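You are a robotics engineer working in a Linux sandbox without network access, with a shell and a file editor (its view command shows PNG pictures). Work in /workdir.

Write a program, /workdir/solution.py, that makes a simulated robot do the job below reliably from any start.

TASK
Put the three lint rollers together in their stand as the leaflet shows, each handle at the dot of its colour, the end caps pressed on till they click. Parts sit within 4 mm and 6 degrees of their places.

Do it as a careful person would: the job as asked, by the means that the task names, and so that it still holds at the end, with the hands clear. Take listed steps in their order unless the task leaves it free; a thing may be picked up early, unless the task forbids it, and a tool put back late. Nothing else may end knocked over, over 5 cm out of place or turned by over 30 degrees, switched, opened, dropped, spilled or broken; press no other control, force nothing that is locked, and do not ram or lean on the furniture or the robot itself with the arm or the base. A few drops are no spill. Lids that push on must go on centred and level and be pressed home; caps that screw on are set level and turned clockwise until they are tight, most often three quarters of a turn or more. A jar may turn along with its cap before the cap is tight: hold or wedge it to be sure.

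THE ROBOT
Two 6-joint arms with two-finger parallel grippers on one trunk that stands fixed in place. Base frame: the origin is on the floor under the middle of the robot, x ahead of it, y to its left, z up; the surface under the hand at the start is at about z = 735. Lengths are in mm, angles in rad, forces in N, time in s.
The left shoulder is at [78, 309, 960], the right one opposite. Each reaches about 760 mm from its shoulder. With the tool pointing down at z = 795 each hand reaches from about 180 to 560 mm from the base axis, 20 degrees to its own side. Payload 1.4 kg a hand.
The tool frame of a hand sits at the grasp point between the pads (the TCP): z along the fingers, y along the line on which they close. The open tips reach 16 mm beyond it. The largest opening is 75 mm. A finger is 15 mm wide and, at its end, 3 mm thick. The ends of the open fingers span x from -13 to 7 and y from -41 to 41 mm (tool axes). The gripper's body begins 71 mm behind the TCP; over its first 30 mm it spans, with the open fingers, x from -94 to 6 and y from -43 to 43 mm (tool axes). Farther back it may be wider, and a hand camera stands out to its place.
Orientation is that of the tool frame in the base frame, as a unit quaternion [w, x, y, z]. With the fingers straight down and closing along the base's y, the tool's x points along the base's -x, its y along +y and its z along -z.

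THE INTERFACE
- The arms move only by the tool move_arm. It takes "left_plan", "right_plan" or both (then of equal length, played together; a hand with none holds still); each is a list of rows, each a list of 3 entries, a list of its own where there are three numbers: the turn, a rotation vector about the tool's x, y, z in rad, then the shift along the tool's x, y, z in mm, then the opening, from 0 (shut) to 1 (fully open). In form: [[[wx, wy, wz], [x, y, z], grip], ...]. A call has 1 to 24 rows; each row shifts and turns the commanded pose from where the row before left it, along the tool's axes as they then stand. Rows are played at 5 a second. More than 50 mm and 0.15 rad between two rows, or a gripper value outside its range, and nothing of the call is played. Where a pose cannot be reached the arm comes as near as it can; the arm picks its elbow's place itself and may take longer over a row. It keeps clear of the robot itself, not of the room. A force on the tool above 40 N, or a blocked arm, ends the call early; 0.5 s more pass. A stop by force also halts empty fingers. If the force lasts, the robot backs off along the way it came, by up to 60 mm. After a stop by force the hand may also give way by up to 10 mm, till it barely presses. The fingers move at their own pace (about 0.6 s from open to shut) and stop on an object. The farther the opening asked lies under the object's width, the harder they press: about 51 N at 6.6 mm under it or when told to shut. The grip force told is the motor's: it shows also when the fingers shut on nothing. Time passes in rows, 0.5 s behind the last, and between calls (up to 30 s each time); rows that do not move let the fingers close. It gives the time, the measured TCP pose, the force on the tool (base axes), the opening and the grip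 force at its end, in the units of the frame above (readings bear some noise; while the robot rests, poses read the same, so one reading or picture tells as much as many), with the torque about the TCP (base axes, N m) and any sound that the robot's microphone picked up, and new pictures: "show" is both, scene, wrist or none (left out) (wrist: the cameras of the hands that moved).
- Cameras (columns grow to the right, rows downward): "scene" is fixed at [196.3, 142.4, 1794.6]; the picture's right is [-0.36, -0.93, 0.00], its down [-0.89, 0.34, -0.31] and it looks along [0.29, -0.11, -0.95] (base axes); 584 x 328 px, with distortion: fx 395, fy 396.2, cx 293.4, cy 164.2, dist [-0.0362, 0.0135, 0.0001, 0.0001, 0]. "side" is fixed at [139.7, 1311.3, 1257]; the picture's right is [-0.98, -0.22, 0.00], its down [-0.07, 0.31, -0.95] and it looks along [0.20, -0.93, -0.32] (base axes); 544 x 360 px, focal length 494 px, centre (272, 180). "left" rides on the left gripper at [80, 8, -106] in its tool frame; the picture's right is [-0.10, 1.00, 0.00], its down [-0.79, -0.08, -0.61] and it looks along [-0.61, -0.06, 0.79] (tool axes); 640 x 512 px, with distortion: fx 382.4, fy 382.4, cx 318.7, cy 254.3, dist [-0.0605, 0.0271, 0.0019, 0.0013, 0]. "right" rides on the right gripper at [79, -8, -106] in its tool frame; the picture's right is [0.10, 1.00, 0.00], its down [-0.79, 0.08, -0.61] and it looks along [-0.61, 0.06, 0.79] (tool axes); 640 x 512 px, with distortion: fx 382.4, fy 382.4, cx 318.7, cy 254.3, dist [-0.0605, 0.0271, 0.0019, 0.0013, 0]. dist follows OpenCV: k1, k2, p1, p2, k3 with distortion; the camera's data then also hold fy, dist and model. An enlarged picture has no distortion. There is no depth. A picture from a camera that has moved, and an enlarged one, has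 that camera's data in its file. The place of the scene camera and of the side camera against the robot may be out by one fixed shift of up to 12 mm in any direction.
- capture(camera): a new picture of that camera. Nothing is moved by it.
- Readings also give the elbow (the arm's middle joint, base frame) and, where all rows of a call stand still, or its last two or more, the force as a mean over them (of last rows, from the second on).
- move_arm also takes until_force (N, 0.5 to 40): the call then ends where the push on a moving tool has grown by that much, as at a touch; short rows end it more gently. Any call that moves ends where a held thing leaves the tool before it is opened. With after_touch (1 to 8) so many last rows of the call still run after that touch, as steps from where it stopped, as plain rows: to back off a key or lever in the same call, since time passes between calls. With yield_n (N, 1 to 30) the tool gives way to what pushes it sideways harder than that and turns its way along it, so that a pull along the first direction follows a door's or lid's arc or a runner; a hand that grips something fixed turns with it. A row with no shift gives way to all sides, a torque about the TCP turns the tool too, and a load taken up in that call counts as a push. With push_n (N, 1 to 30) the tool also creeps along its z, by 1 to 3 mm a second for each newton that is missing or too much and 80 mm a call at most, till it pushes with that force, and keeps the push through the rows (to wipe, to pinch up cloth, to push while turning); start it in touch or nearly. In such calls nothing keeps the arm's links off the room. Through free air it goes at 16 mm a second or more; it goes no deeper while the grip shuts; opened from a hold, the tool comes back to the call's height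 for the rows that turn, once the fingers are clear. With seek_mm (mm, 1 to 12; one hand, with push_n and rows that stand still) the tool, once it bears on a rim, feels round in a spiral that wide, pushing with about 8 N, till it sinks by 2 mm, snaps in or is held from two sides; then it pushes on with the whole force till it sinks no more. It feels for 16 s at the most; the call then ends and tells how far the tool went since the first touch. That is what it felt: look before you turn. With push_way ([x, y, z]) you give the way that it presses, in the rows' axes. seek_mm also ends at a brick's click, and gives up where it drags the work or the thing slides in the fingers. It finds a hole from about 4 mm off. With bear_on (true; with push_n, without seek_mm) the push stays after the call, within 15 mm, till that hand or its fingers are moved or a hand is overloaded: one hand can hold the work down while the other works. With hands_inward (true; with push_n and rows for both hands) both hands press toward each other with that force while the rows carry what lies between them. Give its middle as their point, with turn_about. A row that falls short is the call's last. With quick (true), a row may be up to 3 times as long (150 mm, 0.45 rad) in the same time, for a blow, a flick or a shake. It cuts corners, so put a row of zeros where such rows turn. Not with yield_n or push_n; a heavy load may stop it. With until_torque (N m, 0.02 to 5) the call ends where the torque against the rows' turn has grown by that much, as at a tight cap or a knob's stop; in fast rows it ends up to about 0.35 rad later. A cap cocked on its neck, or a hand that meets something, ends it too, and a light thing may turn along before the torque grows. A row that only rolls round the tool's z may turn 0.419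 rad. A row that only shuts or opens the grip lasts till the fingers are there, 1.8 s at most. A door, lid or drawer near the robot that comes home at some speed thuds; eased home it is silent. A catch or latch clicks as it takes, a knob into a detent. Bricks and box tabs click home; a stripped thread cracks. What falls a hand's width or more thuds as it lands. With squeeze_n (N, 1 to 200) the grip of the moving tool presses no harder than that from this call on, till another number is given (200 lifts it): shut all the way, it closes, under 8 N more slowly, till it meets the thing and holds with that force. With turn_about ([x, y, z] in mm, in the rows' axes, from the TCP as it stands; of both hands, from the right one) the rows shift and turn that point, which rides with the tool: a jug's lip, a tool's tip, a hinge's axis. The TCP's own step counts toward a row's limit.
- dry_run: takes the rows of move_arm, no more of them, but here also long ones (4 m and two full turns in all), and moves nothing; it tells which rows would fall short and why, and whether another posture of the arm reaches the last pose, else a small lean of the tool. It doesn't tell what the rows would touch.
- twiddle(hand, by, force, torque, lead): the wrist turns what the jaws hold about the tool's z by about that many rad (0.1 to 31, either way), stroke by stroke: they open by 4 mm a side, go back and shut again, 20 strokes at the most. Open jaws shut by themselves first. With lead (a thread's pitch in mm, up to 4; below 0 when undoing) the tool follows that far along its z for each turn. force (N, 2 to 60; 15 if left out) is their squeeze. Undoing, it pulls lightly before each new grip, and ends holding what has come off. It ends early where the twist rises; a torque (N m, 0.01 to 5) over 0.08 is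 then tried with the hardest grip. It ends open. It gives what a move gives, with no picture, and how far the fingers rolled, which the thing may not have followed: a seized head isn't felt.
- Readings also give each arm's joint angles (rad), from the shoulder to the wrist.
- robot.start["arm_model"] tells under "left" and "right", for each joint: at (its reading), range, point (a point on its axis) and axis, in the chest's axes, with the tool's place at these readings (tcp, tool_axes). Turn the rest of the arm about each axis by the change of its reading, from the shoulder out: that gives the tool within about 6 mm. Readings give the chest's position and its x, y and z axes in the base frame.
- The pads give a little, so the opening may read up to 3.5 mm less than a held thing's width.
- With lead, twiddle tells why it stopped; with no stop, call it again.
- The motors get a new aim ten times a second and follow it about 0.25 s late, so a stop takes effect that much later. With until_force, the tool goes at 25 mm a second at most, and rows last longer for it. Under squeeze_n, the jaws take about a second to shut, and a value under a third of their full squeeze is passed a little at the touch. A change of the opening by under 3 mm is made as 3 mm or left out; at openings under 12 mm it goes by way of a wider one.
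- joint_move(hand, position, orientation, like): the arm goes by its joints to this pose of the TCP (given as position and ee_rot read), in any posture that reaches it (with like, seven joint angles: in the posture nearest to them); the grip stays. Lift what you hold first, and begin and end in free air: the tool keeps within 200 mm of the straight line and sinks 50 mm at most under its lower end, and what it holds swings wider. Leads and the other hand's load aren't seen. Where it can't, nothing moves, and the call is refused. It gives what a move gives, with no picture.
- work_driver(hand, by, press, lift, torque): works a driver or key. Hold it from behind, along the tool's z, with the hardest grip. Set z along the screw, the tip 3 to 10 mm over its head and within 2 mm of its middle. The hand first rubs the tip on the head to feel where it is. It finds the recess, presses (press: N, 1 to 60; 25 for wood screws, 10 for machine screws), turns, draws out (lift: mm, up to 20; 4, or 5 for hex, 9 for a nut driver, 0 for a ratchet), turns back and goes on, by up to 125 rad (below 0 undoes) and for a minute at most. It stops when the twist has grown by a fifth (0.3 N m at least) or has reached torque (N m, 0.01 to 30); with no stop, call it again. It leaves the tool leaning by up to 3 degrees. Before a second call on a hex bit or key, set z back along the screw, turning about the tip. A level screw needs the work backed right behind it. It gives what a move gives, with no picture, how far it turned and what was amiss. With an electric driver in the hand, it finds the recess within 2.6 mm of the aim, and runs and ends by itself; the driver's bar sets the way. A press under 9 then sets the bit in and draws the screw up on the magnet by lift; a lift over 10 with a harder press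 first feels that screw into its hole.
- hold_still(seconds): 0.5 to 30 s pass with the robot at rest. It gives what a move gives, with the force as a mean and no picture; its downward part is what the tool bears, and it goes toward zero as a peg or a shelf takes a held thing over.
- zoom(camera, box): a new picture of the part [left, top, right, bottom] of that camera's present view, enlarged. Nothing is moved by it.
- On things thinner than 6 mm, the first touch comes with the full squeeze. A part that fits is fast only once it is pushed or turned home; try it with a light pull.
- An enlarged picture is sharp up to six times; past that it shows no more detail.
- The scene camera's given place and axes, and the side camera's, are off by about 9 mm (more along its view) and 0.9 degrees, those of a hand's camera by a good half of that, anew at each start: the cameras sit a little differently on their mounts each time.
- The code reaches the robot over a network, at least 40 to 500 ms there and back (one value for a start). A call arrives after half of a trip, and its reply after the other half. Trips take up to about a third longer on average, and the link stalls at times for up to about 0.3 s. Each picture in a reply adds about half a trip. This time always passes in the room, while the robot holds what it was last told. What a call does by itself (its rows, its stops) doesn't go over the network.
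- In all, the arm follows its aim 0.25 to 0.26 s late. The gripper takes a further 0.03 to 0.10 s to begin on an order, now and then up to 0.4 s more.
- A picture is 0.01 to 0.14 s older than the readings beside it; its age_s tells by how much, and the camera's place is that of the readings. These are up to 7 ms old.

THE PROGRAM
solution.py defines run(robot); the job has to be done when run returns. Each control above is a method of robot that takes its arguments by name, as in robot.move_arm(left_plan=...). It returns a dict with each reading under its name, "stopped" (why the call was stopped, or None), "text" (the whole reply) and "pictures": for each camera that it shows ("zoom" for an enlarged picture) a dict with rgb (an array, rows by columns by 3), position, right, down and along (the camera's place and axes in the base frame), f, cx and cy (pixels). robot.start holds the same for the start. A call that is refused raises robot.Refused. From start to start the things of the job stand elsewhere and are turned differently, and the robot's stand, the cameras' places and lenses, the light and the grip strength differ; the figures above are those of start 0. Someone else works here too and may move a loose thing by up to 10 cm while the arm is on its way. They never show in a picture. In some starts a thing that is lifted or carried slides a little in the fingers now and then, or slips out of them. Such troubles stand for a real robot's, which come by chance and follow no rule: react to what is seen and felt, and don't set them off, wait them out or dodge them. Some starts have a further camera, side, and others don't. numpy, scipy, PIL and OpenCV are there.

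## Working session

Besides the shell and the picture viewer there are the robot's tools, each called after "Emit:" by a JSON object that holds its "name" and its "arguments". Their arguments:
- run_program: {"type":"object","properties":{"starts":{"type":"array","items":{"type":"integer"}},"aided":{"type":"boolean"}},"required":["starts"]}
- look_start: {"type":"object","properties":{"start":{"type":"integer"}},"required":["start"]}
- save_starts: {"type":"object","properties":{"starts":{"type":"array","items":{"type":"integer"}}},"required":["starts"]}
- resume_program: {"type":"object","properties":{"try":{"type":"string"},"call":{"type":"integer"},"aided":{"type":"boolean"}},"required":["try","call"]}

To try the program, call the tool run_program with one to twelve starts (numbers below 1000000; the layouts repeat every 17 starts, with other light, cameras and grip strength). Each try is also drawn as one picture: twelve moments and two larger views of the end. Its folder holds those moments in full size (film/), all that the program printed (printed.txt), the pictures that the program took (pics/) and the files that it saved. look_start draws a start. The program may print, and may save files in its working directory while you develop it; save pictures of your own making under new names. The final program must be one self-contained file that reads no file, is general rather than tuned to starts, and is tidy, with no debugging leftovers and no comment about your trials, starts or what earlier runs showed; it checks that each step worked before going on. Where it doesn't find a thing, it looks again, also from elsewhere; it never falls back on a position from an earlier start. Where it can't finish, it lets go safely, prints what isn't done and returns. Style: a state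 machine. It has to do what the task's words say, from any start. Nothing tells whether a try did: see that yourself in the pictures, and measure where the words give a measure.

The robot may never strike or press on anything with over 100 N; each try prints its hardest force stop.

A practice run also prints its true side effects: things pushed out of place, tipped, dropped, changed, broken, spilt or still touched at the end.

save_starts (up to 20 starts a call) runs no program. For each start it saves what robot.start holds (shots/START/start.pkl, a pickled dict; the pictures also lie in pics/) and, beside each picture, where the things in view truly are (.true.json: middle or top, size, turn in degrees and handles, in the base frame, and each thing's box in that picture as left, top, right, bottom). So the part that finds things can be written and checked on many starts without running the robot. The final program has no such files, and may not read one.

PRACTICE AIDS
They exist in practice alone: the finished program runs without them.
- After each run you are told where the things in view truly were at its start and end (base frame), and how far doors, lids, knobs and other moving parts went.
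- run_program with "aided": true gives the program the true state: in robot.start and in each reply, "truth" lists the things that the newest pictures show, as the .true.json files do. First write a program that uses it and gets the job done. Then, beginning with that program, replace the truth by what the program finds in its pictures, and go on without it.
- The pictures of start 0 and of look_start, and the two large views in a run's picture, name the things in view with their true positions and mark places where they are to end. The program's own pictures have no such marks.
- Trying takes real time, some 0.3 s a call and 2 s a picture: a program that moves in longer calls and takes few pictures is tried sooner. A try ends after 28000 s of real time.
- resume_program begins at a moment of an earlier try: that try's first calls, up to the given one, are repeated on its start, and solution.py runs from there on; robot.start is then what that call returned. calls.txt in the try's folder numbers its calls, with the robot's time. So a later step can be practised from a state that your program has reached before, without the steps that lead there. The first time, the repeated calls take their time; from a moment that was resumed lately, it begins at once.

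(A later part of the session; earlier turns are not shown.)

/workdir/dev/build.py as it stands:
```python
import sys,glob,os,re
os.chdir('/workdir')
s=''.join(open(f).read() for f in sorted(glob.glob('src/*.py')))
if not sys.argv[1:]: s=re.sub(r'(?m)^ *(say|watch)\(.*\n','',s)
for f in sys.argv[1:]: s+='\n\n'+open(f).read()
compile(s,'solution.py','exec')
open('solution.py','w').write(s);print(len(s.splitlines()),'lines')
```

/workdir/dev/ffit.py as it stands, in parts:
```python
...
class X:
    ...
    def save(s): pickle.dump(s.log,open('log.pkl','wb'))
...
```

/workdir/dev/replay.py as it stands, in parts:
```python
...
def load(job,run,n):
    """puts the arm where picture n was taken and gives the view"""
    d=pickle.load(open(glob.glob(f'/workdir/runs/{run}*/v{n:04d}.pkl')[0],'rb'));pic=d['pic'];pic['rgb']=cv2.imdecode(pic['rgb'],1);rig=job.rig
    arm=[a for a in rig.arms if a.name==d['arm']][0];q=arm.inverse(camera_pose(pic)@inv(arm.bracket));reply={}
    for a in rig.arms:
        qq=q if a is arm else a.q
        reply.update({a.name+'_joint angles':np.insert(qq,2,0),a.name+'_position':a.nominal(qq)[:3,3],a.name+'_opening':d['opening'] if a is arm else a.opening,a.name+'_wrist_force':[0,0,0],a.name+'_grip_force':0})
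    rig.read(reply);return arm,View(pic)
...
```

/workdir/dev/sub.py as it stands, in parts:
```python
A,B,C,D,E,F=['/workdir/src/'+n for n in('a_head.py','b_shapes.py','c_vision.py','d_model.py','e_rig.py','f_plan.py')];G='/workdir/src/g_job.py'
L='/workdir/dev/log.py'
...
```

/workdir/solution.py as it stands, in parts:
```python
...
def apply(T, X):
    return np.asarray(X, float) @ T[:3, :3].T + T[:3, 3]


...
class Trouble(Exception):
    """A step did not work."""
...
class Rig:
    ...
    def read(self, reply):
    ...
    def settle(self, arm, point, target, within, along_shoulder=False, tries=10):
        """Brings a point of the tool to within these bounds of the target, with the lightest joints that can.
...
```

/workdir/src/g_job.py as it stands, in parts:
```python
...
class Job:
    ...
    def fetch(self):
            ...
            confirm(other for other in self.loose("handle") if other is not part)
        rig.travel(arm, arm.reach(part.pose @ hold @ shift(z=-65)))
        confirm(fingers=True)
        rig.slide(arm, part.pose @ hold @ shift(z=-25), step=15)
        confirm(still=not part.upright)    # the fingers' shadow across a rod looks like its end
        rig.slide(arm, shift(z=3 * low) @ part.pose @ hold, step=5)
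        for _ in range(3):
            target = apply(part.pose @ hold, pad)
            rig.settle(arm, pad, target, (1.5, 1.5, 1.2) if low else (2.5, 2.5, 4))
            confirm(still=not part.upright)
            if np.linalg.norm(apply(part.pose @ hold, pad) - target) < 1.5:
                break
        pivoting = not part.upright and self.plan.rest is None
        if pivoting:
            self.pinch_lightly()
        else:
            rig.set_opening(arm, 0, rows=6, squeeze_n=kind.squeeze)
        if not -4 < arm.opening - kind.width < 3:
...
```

```bash
cd /workdir; ls shots | head -30; python3 - <<'E'
import json,glob
f=sorted(glob.glob('shots/0/pics/*scene*.true.json'))[0]
d=json.load(open(f))
for t in (d if isinstance(d,list) else d.get('things',d))[:6]: print(t)
E
```

```text
0
1
10
100
101
102
103
104
105
106
107
108
109
11
110
111
112
113
114
115
116
117
118
119
12
120
121
122
123
124
{'name': 'roller stand', 'centre': [540.0, 132.0, 758.0], 'size': [220.0, 84.0, 46.0], 'yaw': 100.0, 'tilt': 0, 'foot_top_z': [735.0, 781.0], 'box': [198, 132, 285, 202]}
{'name': 'red roller handle', 'centre': [515.0, 408.0, 744.0], 'size': [36.0, 18.0, 170.0], 'yaw': -90.0, 'tilt': 90, 'foot_top_z': [735.0, 753.0], 'box': [139, 183, 161, 243]}
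{'name': 'roller spool', 'centre': [437.0, 156.0, 774.0], 'size': [38.0, 38.0, 79.0], 'yaw': 160.0, 'tilt': 0, 'foot_top_z': [735.0, 814.0], 'box': [240, 195, 255, 213]}
{'name': 'sticky refill', 'centre': [397.0, -49.0, 772.0], 'size': [38.0, 38.0, 75.0], 'yaw': -113.0, 'tilt': 0, 'foot_top_z': [735.0, 810.0], 'box': [316, 179, 332, 200]}
{'name': 'yellow roller handle', 'centre': [511.0, 469.0, 744.0], 'size': [36.0, 18.0, 170.0], 'yaw': -86.0, 'tilt': 90, 'foot_top_z': [735.0, 753.0], 'box': [116, 193, 140, 252]}
{'name': 'roller spool', 'centre': [403.0, 247.0, 774.0], 'size': [38.0, 38.0, 79.0], 'yaw': 26.0, 'tilt': 0, 'foot_top_z': [735.0, 814.0], 'box': [209, 221, 227, 238]}
```

```bash
cd /workdir; ls runs/059_start1052/pics | grep png | tail -12; python3 - <<'E'
import glob
from PIL import Image
fs=[f for f in sorted(glob.glob('/workdir/runs/059_start1052/pics/*.png')) if 'left' in f or 'right' in f]
print(len(fs))
im=Image.new('RGB',(1280,512))
for i,f in enumerate([fs[-1],fs[-3]]):
    im.paste(Image.open(f),(640*i,0))
im.save('/workdir/tmp/end1052.png')
E
```

```text
642_left.png
644_left.png
648_left.png
651_left.png
655_left.png
657_left.png
659_left.png
661_left.png
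673_left.png
676_left.png
679_left.png
682_left.png
160
```

View /workdir/tmp/end1052.png

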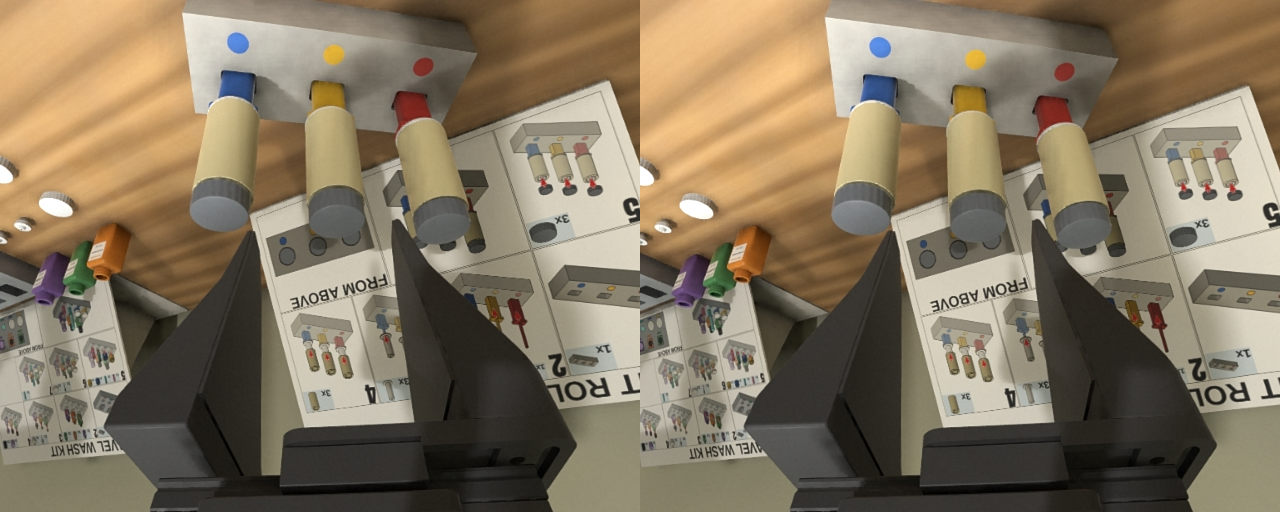

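```bash
cd /workdir; cp solution.py tmp/solution_059.py; python3 - <<'E'
p='src/g_job.py'
s=open(p).read()
old="""            rig.settle(arm, pad, target, (1.5, 1.5, 1.2) if low else (2.5, 2.5, 4))
"""
new=old+"""            if np.linalg.norm(apply(arm.pose, pad) - target) > 10:
                raise Trouble(f"the fingers do not get to the {part.kind}")
"""
assert s.count(old)==1
open(p,'w').write(s.replace(old,new))
E
python3 dev/build.py; diff tmp/solution_059.py solution.py; python3 -m py_compile solution.py && echo ok; grep -n -i -E "say\(|watch\(|truth|open\(|pickle|debug|trial|start [0-9]|TODO|\btw\(" solution.py; python3 -m pyflakes solution.py 2>/dev/null; cat src/c_vision.py src/d_model.py
```

```text
1872 lines
1600a1601,1602
>             if np.linalg.norm(apply(arm.pose, pad) - target) > 10:
>                 raise Trouble(f"the fingers do not get to the {part.kind}")
ok

# ---------------------------------------------------------------- pictures

class View:
    """A picture with its lens. Points are given in the camera's frame."""

    def __init__(self, picture):
        self.rgb = picture["rgb"]
        self.size = np.array(self.rgb.shape[1::-1])
        self.f = np.array([picture["f"], picture.get("fy", picture["f"])], float)
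        self.centre = np.array([picture["cx"], picture["cy"]], float)
        self.dist = np.array(picture.get("dist", np.zeros(5)), float)
        self.smooth = cv2.GaussianBlur(self.rgb.astype(np.float32), (0, 0), 0.8)
        self.known = {}

    def pixels(self, X):
        x, y = np.moveaxis(np.clip(X[..., :2] / np.maximum(X[..., 2:], 1), -1.5, 1.5), -1, 0)
        k1, k2, p1, p2, k3 = self.dist
        r = x * x + y * y
        bent = [x * k + 2 * p1 * x * y + p2 * (r + 2 * x * x), y * k + p1 * (r + 2 * y * y) + 2 * p2 * x * y]
        return np.stack(bent, -1) * self.f + self.centre

    def shows(self, u, margin=4):
        return ((u > margin) & (u < self.size - 1 - margin)).all(-1)

    def colours(self, u):
        return sample(self.smooth, u)

    def tints(self, T, X):
        """The colours of these points at pose T, apart from their brightness."""
        colours = self.colours(self.pixels(apply(T, X))) + 1e-3
        return colours / colours.sum(-1, keepdims=True)

    def project(self, T, X, D):
        """Pixels and normals of edge points at pose T, and how the pixels move with a twist of T."""
        u = self.pixels(apply(T, X))
        along = unit(self.pixels(apply(T, X + 0.1 * D)) - u)
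        steps = np.diag([1e-2] * 3 + [1e-4] * 3)
        J = np.stack([(self.pixels(apply(T @ twist(d), X)) - u) / d.sum() for d in steps], -1)
        return u, along[:, ::-1] * (1, -1), J

    def find_edges(self, u, normal, reach):
        """Offsets along the normals to the likeliest edges within reach, and weights for their contrast."""
        half = int(2 * reach + 2)
        d = np.arange(-half, half + 1.0)
        line = u[:, None] + normal[:, None] * np.r_[-half - 1, d, half + 1][:, None]
        across = 1.5 * normal[:, None, ::-1] * (1, -1)
        colour = sum(self.colours(line + k * across) for k in (-1, 0, 1)) / 3
        change, mean = (colour[:, 2:] - colour[:, :-2]) / 2, colour.mean(1, keepdims=True) + 1
        change -= 0.6 * unit(mean) * (change * unit(mean)).sum(-1, keepdims=True)    # shadows count for less
        slope = np.linalg.norm(change, axis=-1) * 28 / np.sqrt(mean.sum(-1) + 50)
        peak = np.zeros(slope.shape, bool)
        peak[:, 1:-1] = (slope[:, 1:-1] >= slope[:, :-2]) & (slope[:, 1:-1] > slope[:, 2:])
        merit = peak * np.minimum(slope, 10 + 0.2 * slope) * np.exp(-0.5 * (d / reach) ** 2)
        k = np.clip(merit.argmax(1), 1, 2 * half - 1)
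        a, b, c = (slope[np.arange(len(k)), k + i] for i in (-1, 0, 1))
        offset = d[k] + np.clip(0.5 * (a - c) / np.minimum(a - 2 * b + c, -1e-6), -0.5, 0.5)
        return offset, np.clip((b - 1.5) / 3, 0, 1) * (merit.max(1) > 0)

    def remember(self, key, function, *arguments):
            self.known[key] = function(self, *arguments)

    def field(self, blur):
        return self.remember(blur, edge_field, blur)


def sample(image, u):
    grid = u.reshape(len(u), -1, 2).astype(np.float32)
    values = cv2.remap(image, grid, None, cv2.INTER_LINEAR, borderMode=cv2.BORDER_REPLICATE)
    return values.reshape(u.shape[:-1] + image.shape[2:])


def edge_field(view, blur):
    """The direction of the edges as (cos, sin) of twice its angle, with a length that saturates at one."""
    total = view.smooth.sum(-1, keepdims=True)
    image = np.dstack([400 * view.smooth / (total + 30), 0.3 * total])
    gx, gy = cv2.Sobel(image, -1, 1, 0) / 8, cv2.Sobel(image, -1, 0, 1) / 8
    field = np.dstack([(gx * gx - gy * gy).sum(-1), 2 * (gx * gy).sum(-1)])
    strength = (gx * gx + gy * gy).sum(-1, keepdims=True)
    return cv2.GaussianBlur(field / (strength + 36), (0, 0), blur)


def double_angle(normal):
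    return np.column_stack([normal[:, 0] ** 2 - normal[:, 1] ** 2, 2 * normal[:, 0] * normal[:, 1]])


class Fit:
    """A pose in the camera's frame as the edges give it, starting from a guess with a covariance.

    share: how many of the expected edge points were found; support: the same for those that fix the
    least certain direction; surprise: the squared distance from the guess, in standard deviations.
    """

    def __init__(self, view, edges, guess, cov):
        self.view, self.edges, self.guess, self.cov = view, edges, guess, cov + spread(0.1, 0.15)
        self.T, self.count, self.share, self.support, self.surprise = guess, 0, 0.0, 0.0, 0.0
        X, D = edges(guess)
        self.expected = len(X)
        if len(X) < 12:
            return
        u, normal, J = view.project(guess, X, D)
        doubt = np.sqrt(np.einsum("nij,jk,nik->n", J, cov, J).mean())
        starts = self.search(u, normal, J, doubt) if doubt > 2.5 else [np.zeros(6)]
        results = [self.refine(guess @ twist(start), 4.0 if doubt > 1.5 else 2.5) for start in starts]
        self.T, self.count, self.share, self.support, self.surprise, self.info, self.slope = max(
            results, key=lambda result: result[2] + 0.3 * result[3] - 0.004 * result[4])

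    @property
    def good(self):
        return bool(self.share > 0.6 and self.support > 0.2 and self.count >= 20 and self.surprise < 30)

    def search(self, u, normal, J, doubt):
        """A few distinct twists at which the edges of the picture run like those of the shape."""
        keep = RNG.permutation(len(u))[:100]
        u, J, wanted = u[keep], J[keep], double_angle(normal[keep])
        root = np.linalg.cholesky(self.cov)
        moves = (J @ root).reshape(-1, 6).T

        def merit(z, blur):
            found = sample(self.view.field(blur), u + (z @ moves).reshape(len(z), -1, 2))
            return (found * wanted).sum(-1).mean(1) * blur - 0.004 * (z * z).sum(1)

        z = 1.4 * RNG.standard_normal((int(np.clip(30 * doubt ** 2, 500, 24000)), 6))
        z = z[np.argsort(-merit(z, 3))[:40]]
        for size, blur in ((4, 3), (2.5, 3), (2, 1.5), (1, 1.5)):
            tries = z[:, None] + RNG.standard_normal((len(z), 30, 6)) * min(size / doubt, 0.7)
            merits = merit(tries.reshape(-1, 6), blur).reshape(len(z), -1)
            z = tries[np.arange(len(z)), merits.argmax(1)][np.argsort(-merits.max(1))]
        chosen = []
        for candidate in z:
            if len(chosen) < 3 and all(((candidate - other) @ moves).std() > 3 for other in chosen):
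                chosen.append(candidate)
        return [root @ candidate for candidate in chosen]

    def refine(self, T, reach):
        """Draws the shape onto the nearest edges. A seventh unknown is how much fatter it looks than it is."""
        prior = block_diag(np.linalg.inv(self.cov), 1 / 0.35 ** 2)
        for reach in (reach, reach, 2.0, 1.5, 1.3, 1.3):
            X, D = self.edges(T)
            if len(X) < 12:
                return T, 0, 0.0, 0.0, 0.0, None, None
            u, normal, J = self.view.project(T, X, D)
            offset, contrast = self.view.find_edges(u, normal, reach)
            A = np.column_stack([np.einsum("ni,nij->nj", normal, J), np.ones(len(X))])
            moved, step = np.r_[untwist(inv(self.guess) @ T), 0], np.zeros(7)
            worth = min(0.5, 30 / len(X)) / 0.35 ** 2    # neighbouring points share their errors
            for _ in range(5):
                weight = worth * contrast / (1 + ((offset - A @ step) / (0.6 * reach)) ** 2) ** 2
                info = A.T @ (A * weight[:, None])
                step = np.linalg.solve(info + prior, A.T @ (weight * offset) - prior @ moved)
            T = T @ twist(step[:6])
        rest = offset - A @ step
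        found = (np.abs(rest) < 1.0) & (contrast > 0.3)
        support = eigvalsh(worth * A[found].T @ A[found] + prior, worth * A.T @ A + prior)[0]
        moved = untwist(inv(self.guess) @ T)
        info = info[:6, :6] - np.outer(info[6, :6], info[6, :6]) / (info + prior)[6, 6]
        return T, found.sum(), found.mean(), support, moved @ prior[:6, :6] @ moved, info, A[:, :6].T @ (weight * rest)


def sweep(view, eye, shape, tilt, roll, turns, count=8):
    """Poses on the table at which the shape's edges run like those in the picture, the likeliest first."""
    (near, far), (right, left) = AREA
    grid = box(np.arange(-60, 60, 3), np.arange(-60, 60, 3), [0])
    field, found = view.field(3), []
    for x, y, turn in itertools.product(np.arange(near + 60, far + 60, 120), np.arange(right + 60, left + 60, 120), turns):
        placed = resting(shape, rot(turn * DEG * UP) @ rot([0, tilt * DEG, 0]) @ rot(roll * DEG * UP), (x, y))
        T = inv(eye) @ placed
        if T[2, 3] < 50 or not view.shows(view.pixels(T[:3, 3]), -90 * view.f[0] / T[2, 3]):
            continue
        X, D = shape.edges(inv(T)[:3, 3])
        keep = np.linspace(0, len(X) - 1, 64).astype(int)
        u, normal, J = view.project(T, X[keep], D[keep])
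        moves = (grid @ placed[:3, :3] @ J[..., :3].reshape(-1, 3).T).reshape(len(grid), -1, 2)
        merit = sample(field, u + moves).reshape(len(grid), -1) @ double_angle(normal).ravel()
        peaks = np.flatnonzero(merit == cv2.dilate(merit.reshape(40, 40), np.ones((9, 9))).ravel())
        found += [(merit[k], shift(*grid[k]) @ placed) for k in peaks[np.argsort(-merit[peaks])[:4]]]
    chosen = []
    for _, T in sorted(found, key=lambda entry: -entry[0]):
        if len(chosen) < count and all(np.linalg.norm(T[:3, 3] - other[:3, 3]) > 15 for other in chosen):
            chosen.append(T)
    return chosen


# ---------------------------------------------------------------- the model of the scene

class Frame:
    """A pose against a parent frame. Its error is a twist in the filter's state."""

    def __init__(self, T, parent=None):
        self.T, self.parent, self.J, self.at = T, parent, np.eye(6), None

    @property
    def pose(self):
        return self.parent.pose @ self.T if self.parent else self.T

    def correct(self, d):
        self.T = self.T @ twist(d)


class Filter:
    """An iterated Kalman filter over a tree of frames."""

    def __init__(self):
        self.frames, self.P = [], np.zeros((0, 0))

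    def add(self, frame, cov):
        frame.at = slice(len(self.P), len(self.P) + len(cov))
        self.frames.append(frame)
        self.P = block_diag(self.P, cov)
        return frame

    def loosen(self, at, cov):
        self.P[at, at] += cov

    def forget(self, at, cov):
        self.P[at], self.P[:, at] = 0, 0
        self.loosen(at, cov)

    def jacobian(self, frame):
        J, below = np.zeros((6, len(self.P))), np.eye(4)
        while frame:
            J[:, frame.at] = adjoint(inv(below)) @ frame.J
            below, frame = frame.T @ below, frame.parent
        return J

    def between(self, a, b):
        """The pose of b in a, and how it changes with the state."""
        T = inv(a.pose) @ b.pose
        return T, self.jacobian(b) - adjoint(inv(T)) @ self.jacobian(a)

    def doubt(self, a, b):
        H = self.between(a, b)[1]
        return H @ self.P @ H.T

    def attach(self, frame, parent):
        frame.T, H = self.between(parent, frame)
        frame.parent = parent
        self.P[frame.at] = H @ self.P
        self.P[:, frame.at] = self.P @ H.T

    def observe(self, a, b, T, info, slope=np.zeros(6)):
        """Takes in that b lies at T in a, with this information matrix."""
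        done = np.zeros(len(self.P))
        for _ in range(3):
            guess, H = self.between(a, b)
            PH = self.P @ H.T
            gain = PH @ np.linalg.inv(np.eye(6) + info @ H @ PH)
            step = gain @ (slope - info @ (untwist(inv(T) @ guess) - H @ done)) - done
            for frame in self.frames:
                frame.correct(step[frame.at])
            done += step
        self.P -= gain @ info @ PH.T
        self.P = (self.P + self.P.T) / 2


class Arm(Frame):
    """The tool's frame. The joints: base yaw, shoulder, elbow, wrist pitch, wrist yaw, roll."""

    LOW = np.array([-2.58, -1.535, 0.4, -1.535, 0.035, -2.059])
    HIGH = np.array([3.02, 2.059, 3.054, 1.535, 3.106, 2.059])
    REST = np.array([0, 0, 90, 90, 90, 0]) * DEG
    AXES = np.eye(3)[[2, 1, 1, 1, 0, 2]]
    LINKS = np.array([(20, 0, 0), (0, 0, 264), (245, 0, 60), (0, 0, -74), (0, 0, 0), (-44, 0, -166.3)])
    LEADS = np.outer((1, -1), (0.27, 0.9, 0.55, 0.3, 0.35, 0.35)) * DEG
    STIFFNESS = np.array([80, 80, 80, 12.5, 12.5, 12.5]) * 1000    # N mm per rad
    # Errors of each joint: jitter, offset, gain, backlash and sag; then of each link's length.
    ERRORS = np.r_[np.array([[0.04] * 6, [2, 2, 2, 3.5, 3, 3.5], [0.6] * 6, [0.12] * 6, [0.5] * 6]).ravel() * DEG,
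                   [1.0] * 6]

    def __init__(self, name, side):
        self.mount = shift(60, 300 * side, 960)
        super().__init__(np.eye(4), Frame(self.mount))
        self.name, self.side, self.signs = name, side, np.array([-side, 1, 1, 1, side, side], float)
        self.errors, self.play, self.q = np.zeros(36), np.zeros(6), None
        self.way = np.ones(6)
        self.leads = self.LEADS.copy()
        self.aim = self.bracket = self.camera = self.held = self.home = None
        self.calibrated = False
        self.grip, self.opening = 1.0, OPEN

    def chain(self, q, stretch=np.zeros(6)):
        """The frames of the six joints and the tool, against the arm's base."""
        frames, T = [], np.eye(4)
        for axis, angle, link, extra in zip(self.AXES, (q - self.REST) * self.signs, self.LINKS, stretch):
            frames.append(T @ pose(rot(axis * angle)))
            T = frames[-1] @ shift(*(link + extra * unit(link)))
        return np.array(frames), T @ pose(DOWN)

    def nominal(self, q):
        return self.mount @ self.chain(q)[1]

    def inverse(self, T):
        """The joint angles that read as the pose T, or None."""
        wrist = apply(inv(self.mount) @ T, (-44, 0, -166.3))
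        yaw = heading(wrist)
        R = rot(-yaw * UP) @ T[:3, :3]
        lean = np.arctan2(-R[0, 2], -R[2, 2])
        x, z = np.hypot(*wrist[:2]) + 74 * np.sin(lean) - 20, wrist[2] + 74 * np.cos(lean)
        fore = np.hypot(245, 60)
        cosine = (x * x + z * z - 264 ** 2 - fore ** 2) / (2 * 264 * fore)
        if abs(cosine) >= 1:
            return None
        bend = np.arccos(cosine)
        shoulder = np.arctan2(x, z) - np.arctan2(fore * np.sin(bend), 264 + fore * cosine)
        elbow = bend + np.arctan2(60, 245) - np.pi / 2
        R = rot([0, -lean, 0]) @ R @ DOWN
        angles = (yaw, shoulder, elbow, lean - shoulder - elbow,
                  np.arctan2(-R[1, 2], R[2, 2]), np.arctan2(-R[0, 1], R[0, 0]))
        return self.REST + self.signs * angles

    def actual(self, q):
        """Where the tool truly is against the base at these readings, and how that changes with the errors."""
        frames, T = self.chain(q)
        axes = np.einsum("nij,nj->ni", frames[:, :3, :3], self.AXES) * self.signs[:, None]
        sag = np.cross(axes, T[:3, 3] - frames[:, :3, 3])[:, 2] / 400
        causes = np.hstack([np.diag(cause) for cause in (np.ones(6), np.ones(6), q - self.REST, self.play, sag)])
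        frames, T = self.chain(q + causes @ self.errors[:30], self.errors[30:])
        axes = np.einsum("nij,nj->ni", frames[:, :3, :3], self.AXES) * self.signs[:, None]
        turns = np.hstack([np.cross(frames[:, :3, 3], axes), axes]).T
        stretches = np.hstack([np.einsum("nij,nj->ni", frames[:, :3, :3], unit(self.LINKS)), np.zeros((6, 3))]).T
        return T, adjoint(inv(T)) @ np.hstack([turns @ causes, stretches])

    def at_joints(self, q):
        return self.parent.T @ self.actual(q)[0]

    def limbs(self, q):
        """The shapes of the upper arm, the forearm and the hand, with their poses at these joint angles."""
        frames = self.parent.T @ self.chain(q)[0]
        return [(UPPER_ARM, frames[1]), (FOREARM, frames[2]), (hand_shape(round(self.opening)), self.at_joints(q))]

    @property
    def lead(self):
        """How far the command has to run ahead of each joint, the way it last went."""
        return np.where(self.way > 0, *self.LEADS)

    @property
    def fine_lead(self):
        """The same for small, slow moves, as learnt from those so far."""
        return np.where(self.way > 0, *self.leads)

    def solve(self, T, rounds=3):
        """The readings at which the tool truly has the pose T, or None."""
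        q = self.inverse(T)
        for _ in range(rounds):
            if q is not None:
                q = self.inverse(self.nominal(q) @ inv(self.at_joints(q)) @ T)
        return q

    def reach(self, T):
        q = self.solve(T)
        if self.margin(q) < 0.02:
            raise Trouble(f"a pose is out of the {self.name} arm's reach")
        return q

    def learn(self, before, driven):
        """Corrects the leads by how far from their command the joints that were driven, or crept, have come to rest."""
        crept = ~driven & (np.abs(self.q - before) > 0.1 * DEG)
        self.way = np.where(crept, np.sign(self.q - before), self.way)
        error = np.clip(self.inverse(self.aim) - self.q - self.fine_lead, -0.8 * DEG, 0.8 * DEG) * (driven | crept)
        self.leads += np.where(self.way == [[1], [-1]], 0.4, 0.25) * error
        self.leads = np.clip(self.leads, self.LEADS - 0.9 * DEG, self.LEADS + 0.9 * DEG)

    def levers(self, point):
        """How a point of the tool moves with each joint."""
        here = apply(self.pose, point)
        return np.array([apply(self.at_joints(self.q + d), point) - here for d in 1e-4 * np.eye(6)]).T * 1e4

    def steps(self, start, goal, step):
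        """Poses on the way between two joint angles, at most step mm apart."""
        start, goal = np.clip([start, goal], self.LOW + 0.01, self.HIGH - 0.01)
        for count in itertools.count(1 + int(np.abs(goal - start).max() / 0.14)):
            poses = [self.nominal(q) for q in np.linspace(start, goal, count + 1)]
            rows = np.array([untwist(inv(a) @ b) for a, b in zip(poses, poses[1:])])
            if (np.linalg.norm(rows.reshape(-1, 2, 3), axis=2) < (step, min(step * 0.006, 0.14))).all():
                return poses[1:]

    def margin(self, q):
        """How far the joints are from their limits, and from where the robot keeps the hand off its trunk."""
        if q is None:
            return -1.0
        return min((q - self.LOW).min(), (self.HIGH - q).min(), (hand_shape(50).gap(TRUNK.cloud, self.nominal(q)) - 8) / 80)

    def correct(self, d):
        self.errors += d
        self.T, self.J = self.actual(self.q)


class Part(Frame):
    """A thing on the table, in a hand, or in its place on the stand."""

    def __init__(self, kind, parent):
        super().__init__(np.eye(4), parent)
        self.kind, self.shape = kind, SHAPES[kind]
        self.lost, self.sought, self.tints, self.failures = True, False, None, 0

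    @property
    def middle(self):
        return apply(self.pose, self.shape.centre)

    @property
    def upright(self):
        return self.pose[2, 2] > 0.9

    def about(self, frame, mm, degrees):
        """The covariance of the part's twist for shifts and turns along the axes of this pose."""
        A = adjoint(inv(self.pose) @ frame)
        return A @ spread(mm, degrees) @ A.T

    def on_table(self, mm, degrees):
        return self.about(pose(p=self.middle), (mm, mm, 0.2), (0.2, 0.2, degrees))

    def slack(self):
        """How it may have moved unseen: down and round between the fingers, across the table, or within its seat."""
        if isinstance(self.parent, Arm):
            tool = self.parent.pose
            return self.about(pose(rot(heading(tool[:3, 1]) * UP), apply(tool, (0, 0, 6))), (0.6, 0.8, 6), (5, 2, 2))
        if not isinstance(self.parent, Part):
            return self.on_table(5, 4)
        return spread((0.5, 0.5, 0.3), (0.3, 0.3, 2))
```

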